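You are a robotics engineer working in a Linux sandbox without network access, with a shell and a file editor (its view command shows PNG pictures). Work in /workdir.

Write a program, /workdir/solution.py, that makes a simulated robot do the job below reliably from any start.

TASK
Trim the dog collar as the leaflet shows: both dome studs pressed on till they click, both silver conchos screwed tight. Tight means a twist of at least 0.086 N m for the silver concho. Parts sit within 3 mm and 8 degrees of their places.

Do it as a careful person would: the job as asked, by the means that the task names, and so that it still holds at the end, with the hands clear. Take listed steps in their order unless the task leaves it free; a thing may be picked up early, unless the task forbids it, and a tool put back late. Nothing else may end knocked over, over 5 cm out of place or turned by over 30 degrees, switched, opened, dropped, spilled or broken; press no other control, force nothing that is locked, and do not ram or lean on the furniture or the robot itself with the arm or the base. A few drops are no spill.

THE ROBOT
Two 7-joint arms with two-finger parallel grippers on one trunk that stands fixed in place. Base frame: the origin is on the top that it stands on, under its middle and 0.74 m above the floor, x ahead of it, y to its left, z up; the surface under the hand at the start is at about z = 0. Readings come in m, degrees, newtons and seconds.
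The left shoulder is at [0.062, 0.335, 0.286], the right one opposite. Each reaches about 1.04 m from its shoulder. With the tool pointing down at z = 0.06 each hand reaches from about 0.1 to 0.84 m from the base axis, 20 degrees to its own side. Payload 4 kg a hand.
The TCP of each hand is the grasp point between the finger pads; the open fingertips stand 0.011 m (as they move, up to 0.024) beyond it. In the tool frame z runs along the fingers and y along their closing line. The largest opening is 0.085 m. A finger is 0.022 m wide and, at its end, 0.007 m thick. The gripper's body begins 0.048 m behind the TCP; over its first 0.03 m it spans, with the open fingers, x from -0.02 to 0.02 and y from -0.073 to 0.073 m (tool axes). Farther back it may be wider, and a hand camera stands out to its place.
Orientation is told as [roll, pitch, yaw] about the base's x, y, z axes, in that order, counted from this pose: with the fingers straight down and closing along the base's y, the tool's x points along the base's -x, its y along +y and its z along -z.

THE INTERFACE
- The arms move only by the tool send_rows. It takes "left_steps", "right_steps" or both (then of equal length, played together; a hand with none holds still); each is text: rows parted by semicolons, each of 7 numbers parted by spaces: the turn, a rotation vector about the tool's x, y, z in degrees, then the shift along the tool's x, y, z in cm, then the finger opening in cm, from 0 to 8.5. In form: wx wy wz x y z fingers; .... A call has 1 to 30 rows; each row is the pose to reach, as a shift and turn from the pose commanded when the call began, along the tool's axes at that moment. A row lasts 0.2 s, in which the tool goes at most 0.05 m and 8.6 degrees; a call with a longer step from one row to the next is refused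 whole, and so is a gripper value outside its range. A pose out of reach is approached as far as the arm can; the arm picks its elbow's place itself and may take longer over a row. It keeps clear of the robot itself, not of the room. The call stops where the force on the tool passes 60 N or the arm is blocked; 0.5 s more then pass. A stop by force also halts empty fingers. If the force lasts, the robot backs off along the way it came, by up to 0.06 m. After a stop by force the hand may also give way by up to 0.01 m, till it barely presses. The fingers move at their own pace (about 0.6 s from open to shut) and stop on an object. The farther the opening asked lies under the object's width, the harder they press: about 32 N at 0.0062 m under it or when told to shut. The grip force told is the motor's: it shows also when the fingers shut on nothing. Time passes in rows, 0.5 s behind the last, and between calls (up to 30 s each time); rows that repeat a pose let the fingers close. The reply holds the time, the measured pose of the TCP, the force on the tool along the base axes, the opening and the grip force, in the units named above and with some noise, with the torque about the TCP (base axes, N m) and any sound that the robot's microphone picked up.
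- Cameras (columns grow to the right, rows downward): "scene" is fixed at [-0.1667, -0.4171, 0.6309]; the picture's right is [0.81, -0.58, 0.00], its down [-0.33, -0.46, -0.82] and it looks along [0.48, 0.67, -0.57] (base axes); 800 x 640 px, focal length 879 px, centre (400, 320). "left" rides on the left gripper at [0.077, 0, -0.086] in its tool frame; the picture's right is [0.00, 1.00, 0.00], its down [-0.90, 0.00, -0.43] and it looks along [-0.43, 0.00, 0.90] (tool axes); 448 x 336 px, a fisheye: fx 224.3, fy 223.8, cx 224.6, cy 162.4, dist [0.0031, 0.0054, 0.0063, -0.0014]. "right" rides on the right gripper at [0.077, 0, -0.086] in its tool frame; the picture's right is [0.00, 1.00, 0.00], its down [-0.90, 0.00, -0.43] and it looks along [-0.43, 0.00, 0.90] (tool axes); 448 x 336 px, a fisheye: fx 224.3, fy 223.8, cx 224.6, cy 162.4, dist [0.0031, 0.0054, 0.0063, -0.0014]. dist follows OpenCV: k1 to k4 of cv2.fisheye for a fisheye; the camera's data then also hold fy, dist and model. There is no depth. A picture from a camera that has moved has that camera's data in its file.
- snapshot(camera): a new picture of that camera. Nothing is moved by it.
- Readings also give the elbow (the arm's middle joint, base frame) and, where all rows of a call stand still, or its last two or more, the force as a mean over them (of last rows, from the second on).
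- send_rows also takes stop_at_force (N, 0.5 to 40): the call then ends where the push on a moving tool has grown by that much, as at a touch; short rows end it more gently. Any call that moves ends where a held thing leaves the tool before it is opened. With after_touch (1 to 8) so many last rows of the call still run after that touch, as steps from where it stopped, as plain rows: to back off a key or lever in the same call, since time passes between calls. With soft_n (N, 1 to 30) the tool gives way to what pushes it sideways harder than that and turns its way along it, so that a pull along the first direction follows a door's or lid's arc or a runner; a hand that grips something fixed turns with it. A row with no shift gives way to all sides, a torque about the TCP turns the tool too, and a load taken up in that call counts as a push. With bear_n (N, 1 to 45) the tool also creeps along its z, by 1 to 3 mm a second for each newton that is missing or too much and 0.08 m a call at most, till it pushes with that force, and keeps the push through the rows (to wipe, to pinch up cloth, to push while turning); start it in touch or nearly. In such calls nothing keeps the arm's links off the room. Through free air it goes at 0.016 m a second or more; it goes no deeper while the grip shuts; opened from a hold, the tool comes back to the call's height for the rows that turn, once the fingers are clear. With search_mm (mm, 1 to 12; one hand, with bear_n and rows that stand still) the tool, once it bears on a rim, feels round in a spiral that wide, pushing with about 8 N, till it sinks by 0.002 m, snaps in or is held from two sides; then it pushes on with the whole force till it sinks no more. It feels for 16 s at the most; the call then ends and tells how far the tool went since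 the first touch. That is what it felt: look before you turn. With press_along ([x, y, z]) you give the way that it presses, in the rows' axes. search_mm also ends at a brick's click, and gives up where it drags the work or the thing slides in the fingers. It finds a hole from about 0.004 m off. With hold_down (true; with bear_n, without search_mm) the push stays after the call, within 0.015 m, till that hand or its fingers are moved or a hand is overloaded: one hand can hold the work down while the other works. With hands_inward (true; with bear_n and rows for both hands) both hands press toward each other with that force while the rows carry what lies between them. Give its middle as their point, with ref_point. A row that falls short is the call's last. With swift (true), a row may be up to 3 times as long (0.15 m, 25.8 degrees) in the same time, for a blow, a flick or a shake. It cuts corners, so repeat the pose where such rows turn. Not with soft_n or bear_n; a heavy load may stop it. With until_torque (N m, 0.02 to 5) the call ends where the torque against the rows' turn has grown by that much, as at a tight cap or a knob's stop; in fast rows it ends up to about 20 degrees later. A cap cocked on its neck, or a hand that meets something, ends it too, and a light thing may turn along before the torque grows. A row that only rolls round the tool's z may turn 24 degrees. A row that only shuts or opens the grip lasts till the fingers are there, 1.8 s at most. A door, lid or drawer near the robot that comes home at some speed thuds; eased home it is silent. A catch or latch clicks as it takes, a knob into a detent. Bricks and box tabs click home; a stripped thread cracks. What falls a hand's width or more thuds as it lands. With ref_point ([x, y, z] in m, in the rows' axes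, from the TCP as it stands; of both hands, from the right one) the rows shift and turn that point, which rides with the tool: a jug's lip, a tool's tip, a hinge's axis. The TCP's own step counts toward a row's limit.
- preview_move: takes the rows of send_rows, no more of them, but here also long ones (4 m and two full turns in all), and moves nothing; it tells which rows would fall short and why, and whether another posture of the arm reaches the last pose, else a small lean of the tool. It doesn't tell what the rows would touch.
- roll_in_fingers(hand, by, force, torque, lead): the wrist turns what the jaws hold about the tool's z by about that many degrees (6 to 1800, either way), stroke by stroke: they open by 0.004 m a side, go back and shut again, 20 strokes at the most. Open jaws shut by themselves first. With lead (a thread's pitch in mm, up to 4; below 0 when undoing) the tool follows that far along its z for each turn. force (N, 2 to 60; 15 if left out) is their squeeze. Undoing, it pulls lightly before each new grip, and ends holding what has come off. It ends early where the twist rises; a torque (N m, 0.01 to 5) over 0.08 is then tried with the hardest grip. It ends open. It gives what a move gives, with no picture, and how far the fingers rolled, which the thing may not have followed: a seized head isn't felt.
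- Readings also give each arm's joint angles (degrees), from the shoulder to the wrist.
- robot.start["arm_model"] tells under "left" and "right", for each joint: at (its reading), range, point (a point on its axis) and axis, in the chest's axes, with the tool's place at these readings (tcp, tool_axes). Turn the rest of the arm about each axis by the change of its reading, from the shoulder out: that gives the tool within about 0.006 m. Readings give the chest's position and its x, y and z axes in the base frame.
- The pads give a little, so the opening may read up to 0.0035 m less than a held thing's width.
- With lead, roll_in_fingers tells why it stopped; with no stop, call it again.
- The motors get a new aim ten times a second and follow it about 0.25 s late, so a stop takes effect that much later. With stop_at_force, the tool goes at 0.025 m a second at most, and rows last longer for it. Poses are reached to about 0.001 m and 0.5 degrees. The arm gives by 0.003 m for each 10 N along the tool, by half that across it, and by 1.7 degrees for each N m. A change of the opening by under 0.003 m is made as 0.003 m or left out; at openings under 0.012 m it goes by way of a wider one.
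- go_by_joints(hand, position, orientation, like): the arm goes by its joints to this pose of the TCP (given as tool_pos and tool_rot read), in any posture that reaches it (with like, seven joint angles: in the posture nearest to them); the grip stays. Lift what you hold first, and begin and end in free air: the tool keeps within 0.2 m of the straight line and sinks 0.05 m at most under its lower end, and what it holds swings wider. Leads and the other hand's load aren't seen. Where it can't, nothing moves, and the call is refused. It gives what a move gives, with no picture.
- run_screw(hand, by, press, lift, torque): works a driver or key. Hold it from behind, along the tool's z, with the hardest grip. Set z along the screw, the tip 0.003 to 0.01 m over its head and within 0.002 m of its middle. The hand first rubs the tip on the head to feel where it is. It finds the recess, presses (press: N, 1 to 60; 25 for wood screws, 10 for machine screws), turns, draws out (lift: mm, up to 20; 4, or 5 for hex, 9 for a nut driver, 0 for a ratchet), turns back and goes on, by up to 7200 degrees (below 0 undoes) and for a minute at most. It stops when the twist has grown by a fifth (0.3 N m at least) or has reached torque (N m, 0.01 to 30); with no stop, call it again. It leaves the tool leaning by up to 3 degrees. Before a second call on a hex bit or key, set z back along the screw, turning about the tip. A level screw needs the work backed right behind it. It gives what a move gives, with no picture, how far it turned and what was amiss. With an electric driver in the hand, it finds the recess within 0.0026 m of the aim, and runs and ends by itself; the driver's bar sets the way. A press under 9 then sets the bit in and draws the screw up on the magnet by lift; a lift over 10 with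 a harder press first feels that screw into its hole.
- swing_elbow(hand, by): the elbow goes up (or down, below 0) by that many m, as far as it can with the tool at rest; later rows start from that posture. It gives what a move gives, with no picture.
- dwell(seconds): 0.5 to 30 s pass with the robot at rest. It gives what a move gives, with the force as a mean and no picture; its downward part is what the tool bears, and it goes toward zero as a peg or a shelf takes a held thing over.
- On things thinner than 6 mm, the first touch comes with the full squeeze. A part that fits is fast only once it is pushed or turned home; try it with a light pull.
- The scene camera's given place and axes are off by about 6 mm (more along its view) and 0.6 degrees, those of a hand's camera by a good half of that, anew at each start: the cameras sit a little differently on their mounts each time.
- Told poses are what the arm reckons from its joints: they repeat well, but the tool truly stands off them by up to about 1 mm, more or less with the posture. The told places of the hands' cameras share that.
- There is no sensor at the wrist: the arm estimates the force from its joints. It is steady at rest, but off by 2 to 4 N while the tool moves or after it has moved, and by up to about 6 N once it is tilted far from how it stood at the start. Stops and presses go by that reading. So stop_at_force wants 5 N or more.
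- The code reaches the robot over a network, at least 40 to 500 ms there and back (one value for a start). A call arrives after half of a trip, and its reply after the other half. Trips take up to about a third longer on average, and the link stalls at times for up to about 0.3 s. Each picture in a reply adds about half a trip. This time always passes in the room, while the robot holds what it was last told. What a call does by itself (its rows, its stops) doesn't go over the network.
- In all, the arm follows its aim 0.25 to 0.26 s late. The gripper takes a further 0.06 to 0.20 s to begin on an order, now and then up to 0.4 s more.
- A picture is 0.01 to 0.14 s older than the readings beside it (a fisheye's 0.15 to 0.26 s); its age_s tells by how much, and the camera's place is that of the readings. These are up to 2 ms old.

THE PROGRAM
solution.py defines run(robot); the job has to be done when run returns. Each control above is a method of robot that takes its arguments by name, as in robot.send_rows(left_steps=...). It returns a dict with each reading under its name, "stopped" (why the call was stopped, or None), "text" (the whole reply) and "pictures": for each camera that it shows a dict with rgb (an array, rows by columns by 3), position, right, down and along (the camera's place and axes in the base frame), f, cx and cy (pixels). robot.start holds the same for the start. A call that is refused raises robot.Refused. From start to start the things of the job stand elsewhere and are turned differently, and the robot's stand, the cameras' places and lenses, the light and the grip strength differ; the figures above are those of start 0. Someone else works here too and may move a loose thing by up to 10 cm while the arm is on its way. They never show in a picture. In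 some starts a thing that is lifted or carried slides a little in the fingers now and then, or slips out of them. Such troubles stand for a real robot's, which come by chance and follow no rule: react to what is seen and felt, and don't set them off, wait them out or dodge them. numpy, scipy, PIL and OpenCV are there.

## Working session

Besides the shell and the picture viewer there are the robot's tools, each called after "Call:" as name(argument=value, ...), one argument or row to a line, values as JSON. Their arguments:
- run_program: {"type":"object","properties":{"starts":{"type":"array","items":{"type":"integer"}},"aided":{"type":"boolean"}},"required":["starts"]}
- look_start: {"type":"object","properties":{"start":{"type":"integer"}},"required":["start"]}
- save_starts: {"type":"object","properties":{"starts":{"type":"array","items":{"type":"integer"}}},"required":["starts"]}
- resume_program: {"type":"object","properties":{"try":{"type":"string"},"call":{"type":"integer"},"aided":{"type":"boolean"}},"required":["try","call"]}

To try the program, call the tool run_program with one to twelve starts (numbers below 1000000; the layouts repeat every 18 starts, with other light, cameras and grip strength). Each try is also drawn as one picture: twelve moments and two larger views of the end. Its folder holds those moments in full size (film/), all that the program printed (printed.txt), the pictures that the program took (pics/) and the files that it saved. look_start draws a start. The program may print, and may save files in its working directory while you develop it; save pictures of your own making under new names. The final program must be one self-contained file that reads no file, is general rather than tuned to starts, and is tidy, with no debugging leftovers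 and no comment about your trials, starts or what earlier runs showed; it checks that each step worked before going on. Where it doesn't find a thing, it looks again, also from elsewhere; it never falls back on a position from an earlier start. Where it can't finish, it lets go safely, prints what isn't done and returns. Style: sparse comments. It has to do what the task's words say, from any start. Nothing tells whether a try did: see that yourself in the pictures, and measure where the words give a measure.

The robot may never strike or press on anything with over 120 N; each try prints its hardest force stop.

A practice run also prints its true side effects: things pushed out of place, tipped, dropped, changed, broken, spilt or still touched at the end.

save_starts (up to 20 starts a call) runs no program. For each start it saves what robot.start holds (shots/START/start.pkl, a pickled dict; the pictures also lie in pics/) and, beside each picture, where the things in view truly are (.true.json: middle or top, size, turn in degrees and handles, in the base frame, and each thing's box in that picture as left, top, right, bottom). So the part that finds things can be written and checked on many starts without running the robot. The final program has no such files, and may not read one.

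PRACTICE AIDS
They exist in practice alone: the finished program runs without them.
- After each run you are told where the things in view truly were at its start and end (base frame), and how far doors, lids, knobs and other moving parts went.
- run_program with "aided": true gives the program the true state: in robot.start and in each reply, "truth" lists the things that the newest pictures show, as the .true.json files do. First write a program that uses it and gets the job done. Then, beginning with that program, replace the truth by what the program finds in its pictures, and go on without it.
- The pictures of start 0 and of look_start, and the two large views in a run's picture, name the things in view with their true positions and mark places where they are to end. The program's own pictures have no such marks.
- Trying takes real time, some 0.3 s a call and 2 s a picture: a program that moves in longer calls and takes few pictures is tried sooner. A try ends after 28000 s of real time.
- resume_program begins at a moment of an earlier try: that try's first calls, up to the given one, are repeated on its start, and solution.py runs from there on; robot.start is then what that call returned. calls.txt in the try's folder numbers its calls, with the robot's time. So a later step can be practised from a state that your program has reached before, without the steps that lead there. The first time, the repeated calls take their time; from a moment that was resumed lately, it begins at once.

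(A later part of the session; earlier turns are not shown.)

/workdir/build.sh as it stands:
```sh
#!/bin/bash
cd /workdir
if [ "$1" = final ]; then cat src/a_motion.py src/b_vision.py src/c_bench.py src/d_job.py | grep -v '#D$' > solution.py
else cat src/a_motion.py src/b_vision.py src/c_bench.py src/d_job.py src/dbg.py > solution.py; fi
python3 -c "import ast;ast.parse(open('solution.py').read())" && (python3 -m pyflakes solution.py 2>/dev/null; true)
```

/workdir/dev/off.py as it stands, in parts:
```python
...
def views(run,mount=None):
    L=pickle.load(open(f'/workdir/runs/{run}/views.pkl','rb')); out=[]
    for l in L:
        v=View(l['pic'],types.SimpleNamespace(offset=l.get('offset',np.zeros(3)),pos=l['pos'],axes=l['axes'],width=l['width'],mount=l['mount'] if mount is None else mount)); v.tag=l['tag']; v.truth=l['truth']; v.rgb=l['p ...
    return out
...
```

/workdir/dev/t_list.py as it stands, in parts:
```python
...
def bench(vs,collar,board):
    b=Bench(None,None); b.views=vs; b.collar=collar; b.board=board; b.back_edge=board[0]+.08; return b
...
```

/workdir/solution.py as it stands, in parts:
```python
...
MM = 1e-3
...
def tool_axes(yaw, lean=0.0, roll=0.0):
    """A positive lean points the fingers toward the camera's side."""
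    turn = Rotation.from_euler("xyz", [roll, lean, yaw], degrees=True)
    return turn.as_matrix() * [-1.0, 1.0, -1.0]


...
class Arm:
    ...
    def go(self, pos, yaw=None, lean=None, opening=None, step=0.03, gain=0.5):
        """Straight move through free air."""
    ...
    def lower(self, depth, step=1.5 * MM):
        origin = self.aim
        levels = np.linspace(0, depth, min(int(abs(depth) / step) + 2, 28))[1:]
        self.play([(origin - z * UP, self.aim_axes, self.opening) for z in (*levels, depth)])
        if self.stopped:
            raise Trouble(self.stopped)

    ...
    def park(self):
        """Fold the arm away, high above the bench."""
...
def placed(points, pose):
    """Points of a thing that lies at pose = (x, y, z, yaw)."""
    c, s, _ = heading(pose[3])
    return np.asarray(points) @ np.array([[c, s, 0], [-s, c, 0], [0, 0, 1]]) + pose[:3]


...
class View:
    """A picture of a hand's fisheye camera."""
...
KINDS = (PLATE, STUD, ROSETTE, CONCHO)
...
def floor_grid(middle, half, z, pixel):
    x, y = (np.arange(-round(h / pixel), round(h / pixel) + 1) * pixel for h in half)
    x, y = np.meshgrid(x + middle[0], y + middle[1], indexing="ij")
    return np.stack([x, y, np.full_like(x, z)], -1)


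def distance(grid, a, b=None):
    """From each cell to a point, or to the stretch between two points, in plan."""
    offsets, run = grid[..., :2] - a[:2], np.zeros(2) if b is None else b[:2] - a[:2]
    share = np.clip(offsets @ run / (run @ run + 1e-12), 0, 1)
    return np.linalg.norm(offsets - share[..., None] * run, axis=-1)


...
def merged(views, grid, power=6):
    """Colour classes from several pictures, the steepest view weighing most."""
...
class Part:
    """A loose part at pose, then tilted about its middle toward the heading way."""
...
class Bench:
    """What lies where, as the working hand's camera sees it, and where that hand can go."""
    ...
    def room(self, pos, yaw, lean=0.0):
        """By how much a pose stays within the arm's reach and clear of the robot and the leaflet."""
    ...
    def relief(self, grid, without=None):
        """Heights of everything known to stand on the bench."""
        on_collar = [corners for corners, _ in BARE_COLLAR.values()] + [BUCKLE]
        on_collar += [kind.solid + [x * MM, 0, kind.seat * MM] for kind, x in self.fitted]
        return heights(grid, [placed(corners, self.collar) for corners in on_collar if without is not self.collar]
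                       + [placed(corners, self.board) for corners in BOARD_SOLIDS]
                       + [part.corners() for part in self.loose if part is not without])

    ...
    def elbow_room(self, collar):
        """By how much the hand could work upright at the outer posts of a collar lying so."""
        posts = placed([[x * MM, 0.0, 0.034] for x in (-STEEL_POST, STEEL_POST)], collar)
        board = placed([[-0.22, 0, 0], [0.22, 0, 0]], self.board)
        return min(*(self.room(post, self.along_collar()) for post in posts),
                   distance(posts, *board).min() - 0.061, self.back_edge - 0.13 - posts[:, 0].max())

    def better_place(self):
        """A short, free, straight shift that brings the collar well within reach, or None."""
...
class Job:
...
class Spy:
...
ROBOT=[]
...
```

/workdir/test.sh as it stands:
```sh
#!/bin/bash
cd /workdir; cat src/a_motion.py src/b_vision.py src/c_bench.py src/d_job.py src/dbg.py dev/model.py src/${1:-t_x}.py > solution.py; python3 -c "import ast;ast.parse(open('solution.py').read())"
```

Call:
run_program(
  starts=[325,343,361,379,340,358,376,394],
)

```text
start 325: the program ran to its end; ended at 90 s after 43 calls; force stops 0; side effects: none; picture: runs/048_start325/film.png
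truly, at the start (base frame, m): dog collar middle [0.181, 0.339, 0.006], turned 90.0 degrees; brass plate middle [0.257, 0.29, 0.018], turned -90.0 degrees; leather rosette middle [0.258, 0.485, 0.019], turned -90.0 degrees; leather rosette middle [0.256, 0.157, 0.019], turned -90.0 degrees; silver concho middle [0.257, 0.42, 0.022], turned 90.0 degrees; dome stud middle [0.257, 0.367, 0.022], turned 90.0 degrees; silver concho middle [0.256, 0.095, 0.022], turned 90.0 degrees; dome stud middle [0.257, 0.213, 0.022], turned 90.0 degrees; collar leaflet middle [0.422, 0.262, 0.133], turned -84.0 degrees; maul head middle [0.27, -0.095, 0.031], turned -90.0 degrees; peg board middle [0.257, 0.293, 0.01], turned -90.0 degrees; leather ring middle [0.18, -0.04, 0.006], turned -90.0 degrees; maul leaflet middle [0.469, -0.25, 0.133], turned -90.0 degrees; leather ring middle [0.18, -0.11, 0.006], turned -90.0 degrees; leather ring middle [0.11, -0.04, 0.006], turned -90.0 degrees
truly, at the end (base frame, m): dog collar middle [0.181, 0.339, 0.006], turned 90.0 degrees; brass plate middle [0.257, 0.29, 0.018], turned -90.0 degrees; leather rosette middle [0.258, 0.485, 0.019], turned -90.0 degrees; leather rosette middle [0.256, 0.157, 0.019], turned -90.0 degrees; silver concho middle [0.257, 0.42, 0.022], turned 90.0 degrees; dome stud middle [0.257, 0.367, 0.022], turned 90.0 degrees; silver concho middle [0.256, 0.095, 0.022], turned 90.0 degrees; dome stud middle [0.257, 0.213, 0.022], turned 90.0 degrees; peg board middle [0.257, 0.293, 0.01], turned -90.0 degrees; collar leaflet middle [0.422, 0.262, 0.133], turned -84.0 degrees; leather ring middle [0.18, -0.04, 0.006], turned -90.0 degrees; leather ring middle [0.11, -0.04, 0.006], turned -90.0 degrees; maul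 head middle [0.27, -0.095, 0.031], turned -90.0 degrees; leather ring middle [0.18, -0.11, 0.006], turned -90.0 degrees; leather ring middle [0.11, -0.11, 0.006], turned -90.0 degrees
[ 0.1796861   0.34493485 -0.         90.04415494] [  0.25661718   0.29394236   0.         -90.17505359] 0.336 -0.05356608417079711 None
[ 0.17983975  0.34508165  0.         90.02428956] [  0.25672974   0.29399318   0.         -90.1959385 ] 0.336 -0.053737979965846505 None

start 343: the program ran to its end; ended at 93 s after 43 calls; force stops 0; side effects: none; picture: runs/048_start343/film.png
truly, at the start (base frame, m): dog collar middle [0.181, 0.339, 0.006], turned 90.0 degrees; brass plate middle [0.257, 0.29, 0.018], turned -90.0 degrees; leather rosette middle [0.258, 0.485, 0.019], turned -90.0 degrees; leather rosette middle [0.256, 0.157, 0.019], turned -90.0 degrees; silver concho middle [0.257, 0.42, 0.022], turned 90.0 degrees; dome stud middle [0.257, 0.367, 0.022], turned 90.0 degrees; silver concho middle [0.256, 0.095, 0.022], turned 90.0 degrees; dome stud middle [0.257, 0.213, 0.022], turned 90.0 degrees; collar leaflet middle [0.422, 0.262, 0.133], turned -84.0 degrees; maul head middle [0.27, -0.095, 0.031], turned -90.0 degrees; peg board middle [0.257, 0.293, 0.01], turned -90.0 degrees; leather ring middle [0.18, -0.04, 0.006], turned -90.0 degrees; maul leaflet middle [0.469, -0.25, 0.133], turned -90.0 degrees; leather ring middle [0.18, -0.11, 0.006], turned -90.0 degrees; leather ring middle [0.11, -0.04, 0.006], turned -90.0 degrees; leather ring middle [0.11, -0.11, 0.006], turned -90.0 degrees
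truly, at the end (base frame, m): dog collar middle [0.181, 0.339, 0.006], turned 90.0 degrees; brass plate middle [0.257, 0.29, 0.018], turned -90.0 degrees; leather rosette middle [0.258, 0.485, 0.019], turned -90.0 degrees; leather rosette middle [0.256, 0.157, 0.019], turned -90.0 degrees; silver concho middle [0.257, 0.42, 0.022], turned 90.0 degrees; dome stud middle [0.257, 0.367, 0.022], turned 90.0 degrees; silver concho middle [0.256, 0.095, 0.022], turned 90.0 degrees; dome stud middle [0.257, 0.213, 0.022], turned 90.0 degrees; peg board middle [0.257, 0.293, 0.01], turned -90.0 degrees; collar leaflet middle [0.422, 0.262, 0.133], turned -84.0 degrees; leather ring middle [0.18, -0.04, 0.006], turned -90.0 degrees; leather ring middle [0.11, -0.04, 0.006], turned -90.0 degrees; maul head middle [0.27, -0.095, 0.031], turned -90.0 degrees; leather ring middle [0.18, -0.11, 0.006], turned -90.0 degrees; leather ring middle [0.11, -0.11, 0.006], turned -90.0 degrees
[ 0.1813085   0.34384204 -0.         89.96714432] [  0.25812147   0.29245344   0.         -90.24959321] 0.34 -0.05267636319277036 [ 0.01  -0.125  0.   ]
[ 0.18136766  0.34356069  0.         89.94440169] [  0.25813667   0.2923556    0.         -90.26793675] 0.34 -0.052412905681528676 [ 0.01  -0.125  0.   ]

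start 361: the program ran to its end; ended at 83 s after 43 calls; force stops 0; side effects: none; picture: runs/048_start361/film.png
truly, at the start (base frame, m): dog collar middle [0.18, 0.339, 0.006], turned 90.0 degrees; brass plate middle [0.257, 0.29, 0.018], turned -90.0 degrees; leather rosette middle [0.257, 0.485, 0.019], turned -90.0 degrees; leather rosette middle [0.256, 0.157, 0.019], turned -90.0 degrees; silver concho middle [0.257, 0.42, 0.022], turned 90.0 degrees; dome stud middle [0.257, 0.367, 0.022], turned 90.0 degrees; silver concho middle [0.256, 0.095, 0.022], turned 90.0 degrees; dome stud middle [0.256, 0.213, 0.022], turned 90.0 degrees; maul head middle [0.27, -0.095, 0.031], turned -90.0 degrees; collar leaflet middle [0.421, 0.263, 0.133], turned -84.0 degrees; leather ring middle [0.18, -0.04, 0.006], turned -90.0 degrees; maul leaflet middle [0.469, -0.25, 0.133], turned -90.0 degrees; leather ring middle [0.18, -0.11, 0.006], turned -90.0 degrees; leather ring middle [0.11, -0.04, 0.006], turned -90.0 degrees; leather ring middle [0.11, -0.11, 0.006], turned -90.0 degrees; peg board middle [0.257, 0.293, 0.01], turned -90.0 degrees
truly, at the end (base frame, m): dog collar middle [0.18, 0.339, 0.006], turned 90.0 degrees; brass plate middle [0.257, 0.29, 0.018], turned -90.0 degrees; leather rosette middle [0.257, 0.485, 0.019], turned -90.0 degrees; leather rosette middle [0.256, 0.157, 0.019], turned -90.0 degrees; silver concho middle [0.257, 0.42, 0.022], turned 90.0 degrees; dome stud middle [0.257, 0.367, 0.022], turned 90.0 degrees; silver concho middle [0.256, 0.095, 0.022], turned 90.0 degrees; dome stud middle [0.256, 0.213, 0.022], turned 90.0 degrees; peg board middle [0.257, 0.293, 0.01], turned -90.0 degrees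; collar leaflet middle [0.421, 0.263, 0.133], turned -84.0 degrees; leather ring middle [0.18, -0.04, 0.006], turned -90.0 degrees; leather ring middle [0.11, -0.04, 0.006], turned -90.0 degrees; maul head middle [0.27, -0.095, 0.031], turned -90.0 degrees; leather ring middle [0.18, -0.11, 0.006], turned -90.0 degrees; leather ring middle [0.11, -0.11, 0.006], turned -90.0 degrees
[ 0.17925468  0.34350066 -0.         89.8843545 ] [  0.25605134   0.29205107   0.         -90.3123494 ] 0.336 -0.05227843564303758 [ 0.01 -0.12  0.  ]
[ 0.17918958  0.34337454  0.         89.90182836] [  0.2559905    0.29207351   0.         -90.30168088] 0.336 -0.052140837994891 [ 0.01 -0.12  0.  ]

start 379: the program ran to its end; ended at 90 s after 43 calls; force stops 0; side effects: none; picture: runs/048_start379/film.png
truly, at the start (base frame, m): dog collar middle [0.18, 0.339, 0.006], turned 90.0 degrees; brass plate middle [0.257, 0.29, 0.018], turned -90.0 degrees; leather rosette middle [0.257, 0.485, 0.019], turned -90.0 degrees; leather rosette middle [0.256, 0.157, 0.019], turned -90.0 degrees; silver concho middle [0.257, 0.42, 0.022], turned 90.0 degrees; dome stud middle [0.257, 0.367, 0.022], turned 90.0 degrees; silver concho middle [0.256, 0.095, 0.022], turned 90.0 degrees; dome stud middle [0.256, 0.213, 0.022], turned 90.0 degrees; maul head middle [0.27, -0.095, 0.031], turned -90.0 degrees; collar leaflet middle [0.421, 0.263, 0.133], turned -84.0 degrees; leather ring middle [0.18, -0.04, 0.006], turned -90.0 degrees; maul leaflet middle [0.469, -0.25, 0.133], turned -90.0 degrees; leather ring middle [0.18, -0.11, 0.006], turned -90.0 degrees; leather ring middle [0.11, -0.04, 0.006], turned -90.0 degrees; peg board middle [0.257, 0.293, 0.01], turned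 -90.0 degrees; leather ring middle [0.11, -0.11, 0.006], turned -90.0 degrees
truly, at the end (base frame, m): dog collar middle [0.18, 0.339, 0.006], turned 90.0 degrees; brass plate middle [0.257, 0.29, 0.018], turned -90.0 degrees; leather rosette middle [0.257, 0.485, 0.019], turned -90.0 degrees; leather rosette middle [0.256, 0.157, 0.019], turned -90.0 degrees; silver concho middle [0.257, 0.42, 0.022], turned 90.0 degrees; dome stud middle [0.257, 0.367, 0.022], turned 90.0 degrees; silver concho middle [0.256, 0.095, 0.022], turned 90.0 degrees; dome stud middle [0.256, 0.213, 0.022], turned 90.0 degrees; peg board middle [0.257, 0.293, 0.01], turned -90.0 degrees; collar leaflet middle [0.421, 0.263, 0.133], turned -84.0 degrees; leather ring middle [0.18, -0.04, 0.006], turned -90.0 degrees; leather ring middle [0.11, -0.04, 0.006], turned -90.0 degrees; maul head middle [0.27, -0.095, 0.031], turned -90.0 degrees; leather ring middle [0.18, -0.11, 0.006], turned -90.0 degrees; leather ring middle [0.11, -0.11, 0.006], turned -90.0 degrees
[ 0.18093976  0.34356695  0.         89.96912708] [  0.25769713   0.29226145   0.         -90.23302507] 0.336 -0.05259059695947843 [ 0.01 -0.06  0.  ]
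[ 0.18081153  0.3434886   0.         89.98039925] [  0.25762753   0.29225697   0.         -90.23937958] 0.338 -0.05249151093479576 [ 0.01 -0.06  0.  ]

start 340: the program ran to its end; ended at 82 s after 47 calls; force stops 0; side effects: none; picture: runs/048_start340/film.png
truly, at the start (base frame, m): dog collar middle [0.206, 0.396, 0.006], turned -82.0 degrees; brass plate middle [0.352, 0.265, 0.018], turned -87.0 degrees; leather rosette middle [0.34, 0.46, 0.019], turned -87.0 degrees; leather rosette middle [0.359, 0.132, 0.019], turned -87.0 degrees; silver concho middle [0.344, 0.395, 0.022], turned 93.0 degrees; dome stud middle [0.347, 0.342, 0.022], turned 93.0 degrees; silver concho middle [0.363, 0.071, 0.022], turned 93.0 degrees; dome stud middle [0.356, 0.188, 0.022], turned 93.0 degrees; collar leaflet middle [0.521, 0.203, 0.133], turned -88.0 degrees; peg board middle [0.351, 0.268, 0.01], turned -87.0 degrees; maul head middle [0.32, -0.095, 0.031], turned -90.0 degrees; leather ring middle [0.23, -0.04, 0.006], turned -90.0 degrees; maul leaflet middle [0.519, -0.25, 0.133], turned -90.0 degrees; leather ring middle [0.23, -0.11, 0.006], turned -90.0 degrees; leather ring middle [0.16, -0.04, 0.006], turned -90.0 degrees
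truly, at the end (base frame, m): dog collar middle [0.206, 0.396, 0.006], turned -82.0 degrees; brass plate middle [0.352, 0.265, 0.018], turned -87.0 degrees; leather rosette middle [0.34, 0.46, 0.019], turned -87.0 degrees; leather rosette middle [0.359, 0.132, 0.019], turned -87.0 degrees; silver concho middle [0.344, 0.395, 0.022], turned 93.0 degrees; dome stud middle [0.347, 0.342, 0.022], turned 93.0 degrees; silver concho middle [0.363, 0.071, 0.022], turned 93.0 degrees; dome stud middle [0.356, 0.188, 0.022], turned 93.0 degrees; peg board middle [0.351, 0.268, 0.01], turned -87.0 degrees; leather ring middle [0.23, -0.04, 0.006], turned -90.0 degrees; collar leaflet middle [0.521, 0.203, 0.133], turned -88.0 degrees; leather ring middle [0.16, -0.04, 0.006], turned -90.0 degrees; maul head middle [0.32, -0.095, 0.031], turned -90.0 degrees; leather ring middle [0.23, -0.11, 0.006], turned -90.0 degrees; leather ring middle [0.16, -0.11, 0.006], turned -90.0 degrees
[  0.20633925   0.3934556    0.         -81.53334062] [  0.35205495   0.26824939   0.         -86.67505152] 0.428 -0.10309553109697478 [ 0.02 -0.13  0.  ]
[  0.20609469   0.39382439   0.         -81.52990716] [  0.35200763   0.2682916    0.         -86.68309938] 0.43 -0.1034178040765894 [ 0.02 -0.13  0.  ]

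start 358: the program ran to its end; ended at 81 s after 47 calls; force stops 0; side effects: none; picture: runs/048_start358/film.png
truly, at the start (base frame, m): dog collar middle [0.206, 0.396, 0.006], turned -82.0 degrees; brass plate middle [0.352, 0.265, 0.018], turned -87.0 degrees; leather rosette middle [0.34, 0.46, 0.019], turned -87.0 degrees; leather rosette middle [0.359, 0.132, 0.019], turned -87.0 degrees; silver concho middle [0.344, 0.395, 0.022], turned 93.0 degrees; dome stud middle [0.347, 0.342, 0.022], turned 93.0 degrees; silver concho middle [0.363, 0.071, 0.022], turned 93.0 degrees; dome stud middle [0.356, 0.188, 0.022], turned 93.0 degrees; maul head middle [0.32, -0.095, 0.031], turned -90.0 degrees; collar leaflet middle [0.521, 0.203, 0.133], turned -88.0 degrees; leather ring middle [0.23, -0.04, 0.006], turned -90.0 degrees; leather ring middle [0.23, -0.11, 0.006], turned -90.0 degrees; leather ring middle [0.16, -0.04, 0.006], turned -90.0 degrees; maul leaflet middle [0.519, -0.25, 0.133], turned -90.0 degrees; peg board middle [0.351, 0.268, 0.01], turned -87.0 degrees; leather ring middle [0.16, -0.11, 0.006], turned -90.0 degrees
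truly, at the end (base frame, m): dog collar middle [0.206, 0.396, 0.006], turned -82.0 degrees; brass plate middle [0.352, 0.265, 0.018], turned -87.0 degrees; leather rosette middle [0.34, 0.46, 0.019], turned -87.0 degrees; leather rosette middle [0.359, 0.132, 0.019], turned -87.0 degrees; silver concho middle [0.344, 0.395, 0.022], turned 93.0 degrees; dome stud middle [0.347, 0.342, 0.022], turned 93.0 degrees; silver concho middle [0.363, 0.071, 0.022], turned 93.0 degrees; dome stud middle [0.356, 0.188, 0.022], turned 93.0 degrees; peg board middle [0.351, 0.268, 0.01], turned -87.0 degrees; leather ring middle [0.23, -0.04, 0.006], turned -90.0 degrees; collar leaflet middle [0.521, 0.203, 0.133], turned -88.0 degrees; leather ring middle [0.16, -0.04, 0.006], turned -90.0 degrees; maul head middle [0.32, -0.095, 0.031], turned -90.0 degrees; leather ring middle [0.23, -0.11, 0.006], turned -90.0 degrees; leather ring middle [0.16, -0.11, 0.006], turned -90.0 degrees
[  0.20646338   0.39348517   0.         -81.72400307] [  0.35193309   0.26711299   0.         -86.80714441] 0.434 -0.10287756823446537 [ 0.02 -0.13  0.  ]
[  0.20638934   0.39309507   0.         -81.73599261] [  0.35180458   0.26687621   0.         -86.83891954] 0.434 -0.10248643483853948 [ 0.02 -0.13  0.  ]

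start 376: the program ran to its end; ended at 97 s after 47 calls; force stops 0; side effects: none; picture: runs/048_start376/film.png
truly, at the start (base frame, m): dog collar middle [0.205, 0.396, 0.006], turned -82.0 degrees; brass plate middle [0.352, 0.265, 0.018], turned -87.0 degrees; leather rosette middle [0.34, 0.46, 0.019], turned -87.0 degrees; leather rosette middle [0.359, 0.133, 0.019], turned -87.0 degrees; silver concho middle [0.344, 0.395, 0.022], turned 93.0 degrees; dome stud middle [0.347, 0.342, 0.022], turned 93.0 degrees; silver concho middle [0.363, 0.071, 0.022], turned 93.0 degrees; dome stud middle [0.356, 0.188, 0.022], turned 93.0 degrees; maul head middle [0.32, -0.095, 0.031], turned -90.0 degrees; collar leaflet middle [0.521, 0.204, 0.133], turned -88.0 degrees; leather ring middle [0.23, -0.04, 0.006], turned -90.0 degrees; leather ring middle [0.23, -0.11, 0.006], turned -90.0 degrees; leather ring middle [0.16, -0.04, 0.006], turned -90.0 degrees; maul leaflet middle [0.519, -0.25, 0.133], turned -90.0 degrees; leather ring middle [0.16, -0.11, 0.006], turned -90.0 degrees; peg board middle [0.351, 0.268, 0.01], turned -87.0 degrees
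truly, at the end (base frame, m): dog collar middle [0.205, 0.396, 0.006], turned -82.0 degrees; brass plate middle [0.352, 0.265, 0.018], turned -87.0 degrees; leather rosette middle [0.34, 0.46, 0.019], turned -87.0 degrees; leather rosette middle [0.359, 0.133, 0.019], turned -87.0 degrees; silver concho middle [0.344, 0.395, 0.022], turned 93.0 degrees; dome stud middle [0.347, 0.342, 0.022], turned 93.0 degrees; silver concho middle [0.363, 0.071, 0.022], turned 93.0 degrees; dome stud middle [0.356, 0.188, 0.022], turned 93.0 degrees; peg board middle [0.351, 0.268, 0.01], turned -87.0 degrees; leather ring middle [0.23, -0.04, 0.006], turned -90.0 degrees; collar leaflet middle [0.521, 0.204, 0.133], turned -88.0 degrees; leather ring middle [0.16, -0.04, 0.006], turned -90.0 degrees; maul head middle [0.32, -0.095, 0.031], turned -90.0 degrees; leather ring middle [0.23, -0.11, 0.006], turned -90.0 degrees; leather ring middle [0.16, -0.11, 0.006], turned -90.0 degrees
[  0.20646493   0.39316845   0.         -81.5555029 ] [  0.35201243   0.26798318   0.         -86.71155332] 0.43 -0.10278115358226225 [ 0.02 -0.13  0.  ]
[  0.20655995   0.39323858   0.         -81.57021209] [  0.3521194    0.26802544   0.         -86.67883417] 0.43 -0.10287144211430022 [ 0.02 -0.13  0.  ]

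start 394: the program ran to its end; ended at 96 s after 47 calls; force stops 0; side effects: none; picture: runs/048_start394/film.png
truly, at the start (base frame, m): dog collar middle [0.206, 0.396, 0.006], turned -82.0 degrees; brass plate middle [0.352, 0.265, 0.018], turned -87.0 degrees; leather rosette middle [0.34, 0.46, 0.019], turned -87.0 degrees; leather rosette middle [0.359, 0.132, 0.019], turned -87.0 degrees; silver concho middle [0.344, 0.395, 0.022], turned 93.0 degrees; dome stud middle [0.347, 0.342, 0.022], turned 93.0 degrees; silver concho middle [0.363, 0.071, 0.022], turned 93.0 degrees; dome stud middle [0.356, 0.188, 0.022], turned 93.0 degrees; maul head middle [0.32, -0.095, 0.031], turned -90.0 degrees; collar leaflet middle [0.521, 0.203, 0.133], turned -88.0 degrees; leather ring middle [0.23, -0.04, 0.006], turned -90.0 degrees; leather ring middle [0.23, -0.11, 0.006], turned -90.0 degrees; leather ring middle [0.16, -0.04, 0.006], turned -90.0 degrees; maul leaflet middle [0.519, -0.25, 0.133], turned -90.0 degrees; leather ring middle [0.16, -0.11, 0.006], turned -90.0 degrees; peg board middle [0.351, 0.268, 0.01], turned -87.0 degrees
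truly, at the end (base frame, m): dog collar middle [0.206, 0.396, 0.006], turned -82.0 degrees; brass plate middle [0.352, 0.265, 0.018], turned -87.0 degrees; leather rosette middle [0.34, 0.46, 0.019], turned -87.0 degrees; leather rosette middle [0.359, 0.132, 0.019], turned -87.0 degrees; silver concho middle [0.344, 0.395, 0.022], turned 93.0 degrees; dome stud middle [0.347, 0.342, 0.022], turned 93.0 degrees; silver concho middle [0.363, 0.071, 0.022], turned 93.0 degrees; dome stud middle [0.356, 0.188, 0.022], turned 93.0 degrees; peg board middle [0.351, 0.268, 0.01], turned -87.0 degrees; leather ring middle [0.23, -0.04, 0.006], turned -90.0 degrees; collar leaflet middle [0.521, 0.203, 0.133], turned -88.0 degrees; leather ring middle [0.16, -0.04, 0.006], turned -90.0 degrees; maul head middle [0.32, -0.095, 0.031], turned -90.0 degrees; leather ring middle [0.23, -0.11, 0.006], turned -90.0 degrees; leather ring middle [0.16, -0.11, 0.006], turned -90.0 degrees
[  0.20565264   0.39371123   0.         -81.56162525] [  0.35128685   0.26835461   0.         -86.70661489] 0.43 -0.10331635154973362 [ 0.02 -0.13  0.  ]
[  0.20571689   0.39359693   0.         -81.55424415] [  0.35139421   0.26841991   0.         -86.71543747] 0.43 -0.10321115075219112 [ 0.02 -0.13  0.  ]
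```

```bash
cd /workdir && ./build.sh final && cp solution.py dev/sol.py && cat > dev/room.py <<'E'
import sys,pickle,numpy as np,cv2
sys.path.insert(0,'/workdir/dev')
import sol
from sol import *
class A(Arm):
    def __init__(s,sh): s.shoulder=sh
def load(run,k=0):
    d=pickle.load(open(f'/workdir/runs/{run}/bench.pkl','rb'))[k]
    b=Bench(A(d['sh'][0]),A(d['sh'][1]))
    b.collar,b.board,b.back_edge=d['collar'],d['board'],d['back_edge']
    for v in d['views']:
        w=View.__new__(View); w.__dict__=v; b.views.append(w)
    b.loose=[Part(next(k for k in KINDS if k.name==n),p) for n,p in d['loose']]
    return b
if __name__=='__main__':
    ims=[]
    for run in sys.argv[1:]:
        self=b=load(run)
        print(run,b.better_place())
        for dy in np.arange(-0.05,-0.15,-0.01):
            print('%.2f'%dy,' '.join('%5.1f'%(1e3*b.elbow_room(b.collar+[dx,dy,0,0])) for dx in np.arange(-0.01,0.021,0.005)))
        pixel, marks = 2 * MM, np.arange(-208, 210, 8.0)
        grid = floor_grid(self.collar, (0.25, 0.45), 0.0, pixel)
        spine = placed(marks[:, None] * [MM, 0, 0], self.collar)
        layers = merged(self.views, grid)
        nb=layers["seen"] - layers["bench"]
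        blocked = cv2.blur(nb, (5, 5)) > 0.6
        blocked &= distance(grid, spine[0], spine[-1]) > 0.034
        im=np.dstack([nb*120+blocked*135,nb*120,nb*120+(self.relief(grid, self.collar) > 0)*135])
        ims.append(im[::-1,::-1].clip(0,255).astype(np.uint8))
    cv2.imwrite('/workdir/dev/a.png',cv2.resize(np.vstack(ims),None,fx=1.6,fy=1.6)[...,::-1])
E
python3 dev/room.py 048_start325 048_start379
```

```text
048_start325 None
-0.05 -19.0 -14.3  -9.5  -5.2  -6.0  -6.9  -7.8
-0.06 -21.9 -17.0 -12.1  -7.2  -2.3   0.6  -4.4
-0.07 -23.8 -18.9 -13.9  -9.0  -4.0   0.6  -4.4
-0.08 -24.9 -19.9 -14.9  -9.9  -4.9   0.1  -4.4
-0.09 -25.0 -20.0 -15.0 -10.0  -5.0  -0.0  -4.5
-0.10 -24.2 -19.3 -14.3  -9.3  -4.3   0.5  -4.5
-0.11 -22.5 -17.6 -12.7  -7.8  -2.9   0.5  -4.5
-0.12 -19.9 -15.1 -10.4  -5.5  -0.7   0.4  -4.6
-0.13 -16.5 -11.9  -7.2  -2.5   2.2   0.4  -4.6
-0.14 -12.4  -7.9  -3.4   1.2   5.4   0.4  -4.6
048_start379 [ 0.01 -0.06  0.  ]
-0.05 -15.6 -10.8  -6.0  -4.2  -5.1  -6.0  -6.9
-0.06 -18.2 -13.3  -8.4  -3.5   1.4   0.5  -4.5
-0.07 -19.9 -14.9 -10.0  -5.0  -0.0   0.4  -4.6
-0.08 -20.7 -15.7 -10.7  -5.7  -0.7   0.4  -4.6
-0.09 -20.6 -15.6 -10.6  -5.7  -0.7   0.3  -4.7
-0.10 -19.7 -14.7  -9.8  -4.8   0.2   0.3  -4.7
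-0.11 -17.8 -13.0  -8.1  -3.2   1.7   0.3  -4.7
-0.12 -15.2 -10.4  -5.6  -0.8   4.0   0.2  -4.8
-0.13 -11.7  -7.1  -2.4   2.3   5.2   0.2  -4.8
-0.14  -7.6  -3.1   1.4   6.0   5.1   0.1  -4.9
```

View /workdir/dev/a.png

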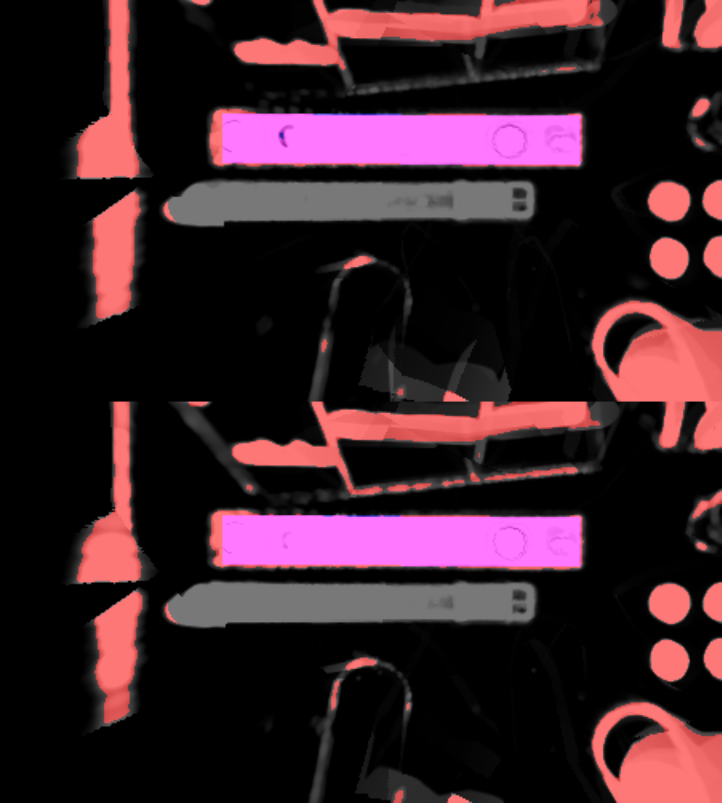

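```bash
cd /workdir && python3 - <<'E'
import pickle,glob,numpy as np
for f in sorted(glob.glob('runs/048*/bench.pkl')):
    d=pickle.load(open(f,'rb'))[0]; print(f[9:17],np.round(d['sh'][0],4),np.round(d['sh'][1],4))
S=[]
for f in glob.glob('shots/*/start.pkl'):
    s=pickle.load(open(f,'rb')); ch=np.array(s['chest axes']).T
    S.append(ch@s['arm_model']['left']['point'][1]+s['chest position'])
S=np.array(S); print(len(S),S.min(0),S.max(0))
E
cat > src/t_x.py <<'E'

def run(robot):
    robot = Spy(robot); ROBOT.append(robot)
    job = Job(robot); b = job.bench; arm = job.arm
    job.idle.park()
    print(job.idle.shoulder, job.idle.joints)
    arm.go([0.27, 0.15, 0.15], -90.0, 0.0, 0.06)
    def ok(pos, yaw, opening):
        turn = Rotation.from_matrix(arm.aim_axes.T @ tool_axes(yaw)).as_rotvec(degrees=True)
        shift = arm.aim_axes.T @ (np.array(pos) - arm.aim) * 100
        r = robot.preview_move(right_steps=" ".join(f"{v:.4f}" for v in (*turn, *shift, opening * 100)))
        return r["text"]
    first = True
    for y in (0.27, 0.30, 0.335):
        arm.go([0.215, y, 0.092], -90.0, 0.0, 0.06)
        for z, opening in ((0.04, 0.043), (0.092, 0.06)):
            for yaw in (-90.0, -50.0, -130.0, -170.0):
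                lo, hi = 0.13, 0.225
                for _ in range(6):
                    x = (lo + hi) / 2
                    t = ok([x, y, z], yaw, opening)
                    if first: print(t[:300]); first = False
                    if 'short' in t and 'no row' not in t.lower() and 'none' not in t.lower(): lo = x; why = t
                    else: hi = x
                print(y, z, yaw, 'limit x %.4f dist %.4f' % (hi, distance(np.array([hi, y]), job.idle.shoulder)), 'model room %.4f' % (setattr(b,'back_edge',0.4) or b.room(np.array([hi, y, z]), yaw)))
    print(why[:400])
E
./test.sh t_x; grep -l 'preview' runs/*/solution.py | head
```

```text
start325 [ 0.064  -0.3336  0.2857] [0.0627 0.3345 0.2857]
start340 [ 0.0638 -0.3337  0.2857] [0.0627 0.3346 0.2857]
start343 [ 0.0638 -0.3335  0.2858] [0.0626 0.3346 0.2858]
start358 [ 0.0641 -0.3334  0.2857] [0.0615 0.3354 0.2857]
start361 [ 0.0639 -0.3338  0.286 ] [0.0596 0.3353 0.286 ]
start376 [ 0.0639 -0.3337  0.2859] [0.059  0.3354 0.2859]
start379 [ 0.064  -0.3338  0.2857] [0.0598 0.3353 0.2857]
start394 [ 0.0639 -0.3338  0.2859] [0.0609 0.3352 0.2859]
18 [0.0545 0.3265 0.2857] [0.063      0.33522472 0.286     ]
runs/013_start0/solution.py
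```

Call:
run_program(
  starts=[325],
)

```text
start 325: the program ran to its end; ended at 61 s after 150 calls; force stops 0; side effects: none; picture: runs/049_start325/film.png
truly, at the start (base frame, m): dog collar middle [0.181, 0.339, 0.006], turned 90.0 degrees; brass plate middle [0.257, 0.29, 0.018], turned -90.0 degrees; leather rosette middle [0.258, 0.485, 0.019], turned -90.0 degrees; leather rosette middle [0.256, 0.157, 0.019], turned -90.0 degrees; silver concho middle [0.257, 0.42, 0.022], turned 90.0 degrees; dome stud middle [0.257, 0.367, 0.022], turned 90.0 degrees; silver concho middle [0.256, 0.095, 0.022], turned 90.0 degrees; dome stud middle [0.257, 0.213, 0.022], turned 90.0 degrees; collar leaflet middle [0.422, 0.262, 0.133], turned -84.0 degrees; maul head middle [0.27, -0.095, 0.031], turned -90.0 degrees; peg board middle [0.257, 0.293, 0.01], turned -90.0 degrees; leather ring middle [0.18, -0.04, 0.006], turned -90.0 degrees; maul leaflet middle [0.469, -0.25, 0.133], turned -90.0 degrees; leather ring middle [0.18, -0.11, 0.006], turned -90.0 degrees; leather ring middle [0.11, -0.04, 0.006], turned -90.0 degrees
truly, at the end (base frame, m): dog collar middle [0.181, 0.339, 0.006], turned 90.0 degrees; brass plate middle [0.257, 0.29, 0.018], turned -90.0 degrees; leather rosette middle [0.258, 0.485, 0.019], turned -90.0 degrees; leather rosette middle [0.256, 0.157, 0.019], turned -90.0 degrees; silver concho middle [0.257, 0.42, 0.022], turned 90.0 degrees; dome stud middle [0.257, 0.367, 0.022], turned 90.0 degrees; silver concho middle [0.256, 0.095, 0.022], turned 90.0 degrees; dome stud middle [0.257, 0.213, 0.022], turned 90.0 degrees; peg board middle [0.257, 0.293, 0.01], turned -90.0 degrees; collar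 leaflet middle [0.422, 0.262, 0.133], turned -84.0 degrees; leather ring middle [0.18, -0.04, 0.006], turned -90.0 degrees; leather ring middle [0.11, -0.04, 0.006], turned -90.0 degrees; maul head middle [0.27, -0.095, 0.031], turned -90.0 degrees
[0.0627 0.3345 0.2857] [ 13.9 -10.   10.3  66.    4.5  63.9  -2.1]
every row is in reach
0.27 0.04 -90.0 limit x 0.1641 dist 0.1202 model room -0.0118
0.27 0.04 -50.0 limit x 0.1864 dist 0.1395 model room -0.0306
0.27 0.04 -130.0 limit x 0.1701 dist 0.1253 model room -0.0067
0.27 0.04 -170.0 limit x 0.1448 dist 0.1044 model room -0.0276
0.27 0.092 -90.0 limit x 0.1537 dist 0.1116 model room -0.0204
0.27 0.092 -50.0 limit x 0.1849 dist 0.1382 model room -0.0321
0.27 0.092 -130.0 limit x 0.1686 dist 0.1240 model room -0.0080
0.27 0.092 -170.0 limit x 0.1448 dist 0.1044 model room -0.0276
0.3 0.04 -90.0 limit x 0.1820 dist 0.1241 model room -0.0079
0.3 0.04 -50.0 limit x 0.1938 dist 0.1356 model room -0.0198
0.3 0.04 -130.0 limit x 0.1790 dist 0.1213 model room -0.0107
0.3 0.04 -170.0 limit x 0.1641 dist 0.1071 model room -0.0249
0.3 0.092 -90.0 limit x 0.1805 dist 0.1227 model room -0.0093
0.3 0.092 -50.0 limit x 0.1849 dist 0.1270 model room -0.0283
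0.3 0.092 -130.0 limit x 0.1775 dist 0.1199 model room -0.0121
0.3 0.092 -170.0 limit x 0.1641 dist 0.1071 model room -0.0249
0.335 0.04 -90.0 limit x 0.1864 dist 0.1237 model room -0.0083
0.335 0.04 -50.0 limit x 0.1864 dist 0.1237 model room -0.0099
0.335 0.04 -130.0 limit x 0.1656 dist 0.1029 model room -0.0291
0.335 0.04 -170.0 limit x 0.1730 dist 0.1103 model room -0.0217
0.335 0.092 -90.0 limit x 0.1849 dist 0.1222 model room -0.0098
0.335 0.092 -50.0 limit x 0.1820 dist 0.1193 model room -0.0133
0.335 0.092 -130.0 limit x 0.1656 dist 0.1029 model room -0.0291
0.335 0.092 -170.0 limit x 0.1730 dist 0.1103 model room -0.0217
right hand would fall short: row 1 (row 1: the arm would meet the robot's body; short by 0.002 m and 4.0 degrees; no clear posture reaches the last pose from here; it does with the tool turned by [15.0, 3.0, 0.0] degrees about the base axes)
```

```bash
cd /workdir && python3 - <<'E'
import pickle,glob,numpy as np
for f in sorted(glob.glob('shots/*/start.pkl'))[:18]:
    s=pickle.load(open(f,'rb')); ch=np.array(s['chest axes']).T; m=s['arm_model']['left']; r=s['arm_model']['right']
    print(f[6:9],np.round(ch@m['point'][0]+s['chest position'],4),np.round(m['axis'][0],3),np.round(ch@m['point'][1]+s['chest position'],4),m['at'][0],np.round(ch@r['point'][0]+s['chest position'],4),np.round(ch@r['point'][1]+s['chest position'],4))
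E
```

```text
0/s [0.0598 0.33   0.1575] [ 0.  0. -1.] [0.0613 0.3352 0.2858] 16.48 [ 0.06   -0.33    0.1575] [ 0.064  -0.3336  0.2858]
1/s [0.0599 0.3302 0.1574] [ 0.  0. -1.] [0.0617 0.3352 0.2857] 20.07 [ 0.0601 -0.3298  0.1574] [ 0.064  -0.3335  0.2857]
10/ [0.06   0.33   0.1577] [ 0.  0. -1.] [0.0548 0.3313 0.286 ] -76.04 [ 0.0602 -0.33    0.1577] [ 0.0641 -0.3337  0.286 ]
11/ [0.0597 0.33   0.1574] [ 0.  0. -1.] [0.0585 0.3352 0.2857] -12.87 [ 0.0599 -0.33    0.1574] [ 0.0606 -0.3353  0.2857]
12/ [0.06   0.33   0.1574] [ 0.  0. -1.] [0.0547 0.3309 0.2857] -80.1 [ 0.06   -0.33    0.1574] [ 0.0642 -0.3334  0.2857]
13/ [0.0599 0.3298 0.1574] [ 0.  0. -1.] [0.0613 0.335  0.2857] 14.57 [ 0.0601 -0.3302  0.1574] [ 0.0621 -0.3352  0.2857]
14/ [0.0598 0.3302 0.1574] [ 0.  0. -1.] [0.0626 0.3348 0.2857] 31.19 [ 0.06   -0.3298  0.1574] [ 0.0619 -0.3348  0.2857]
15/ [0.06   0.33   0.1574] [ 0.  0. -1.] [0.0547 0.329  0.2857] -100.54 [ 0.06   -0.33    0.1574] [ 0.0642 -0.3334  0.2857]
16/ [0.0599 0.3299 0.1575] [ 0.  0. -1.] [0.0591 0.3352 0.2858] -8.92 [ 0.0601 -0.3301  0.1575] [ 0.0643 -0.3334  0.2858]
17/ [0.0599 0.33   0.1575] [ 0.  0. -1.] [0.063  0.3344 0.2858] 34.89 [ 0.0599 -0.33    0.1575] [ 0.0622 -0.3349  0.2858]
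2/s [0.0599 0.33   0.1575] [ 0.  0. -1.] [0.0545 0.3297 0.2858] -93.5 [ 0.0599 -0.33    0.1575] [ 0.0639 -0.3335  0.2858]
3/s [0.0601 0.3301 0.1574] [ 0.  0. -1.] [0.0556 0.333  0.2857] -57.05 [ 0.0601 -0.3299  0.1574] [ 0.0641 -0.3335  0.2857]
4/s [0.0598 0.3299 0.1576] [ 0.  0. -1.] [0.0556 0.3265 0.2859] -128.82 [ 0.0598 -0.3301  0.1576] [ 0.0624 -0.3348  0.2859]
5/s [0.0599 0.3303 0.1577] [ 0.  0. -1.] [0.055  0.3325 0.286 ] -66.09 [ 0.0601 -0.3297  0.1577] [ 0.0641 -0.3333  0.286 ]
6/s [0.0599 0.33   0.1575] [ 0.  0. -1.] [0.0557 0.3266 0.2858] -129.17 [ 0.0601 -0.33    0.1575] [ 0.0635 -0.3341  0.2858]
7/s [0.0599 0.33   0.1575] [ 0.  0. -1.] [0.0549 0.328  0.2858] -112.09 [ 0.0601 -0.33    0.1575] [ 0.0643 -0.3333  0.2858]
8/s [0.0599 0.3299 0.1577] [ 0.  0. -1.] [0.0557 0.3266 0.286 ] -128.53 [ 0.0601 -0.3301  0.1577] [ 0.0618 -0.3352  0.286 ]
9/s [0.0599 0.3301 0.1574] [ 0.  0. -1.] [0.0548 0.3284 0.2857] -108.95 [ 0.0601 -0.3299  0.1574] [ 0.0638 -0.3338  0.2857]
```

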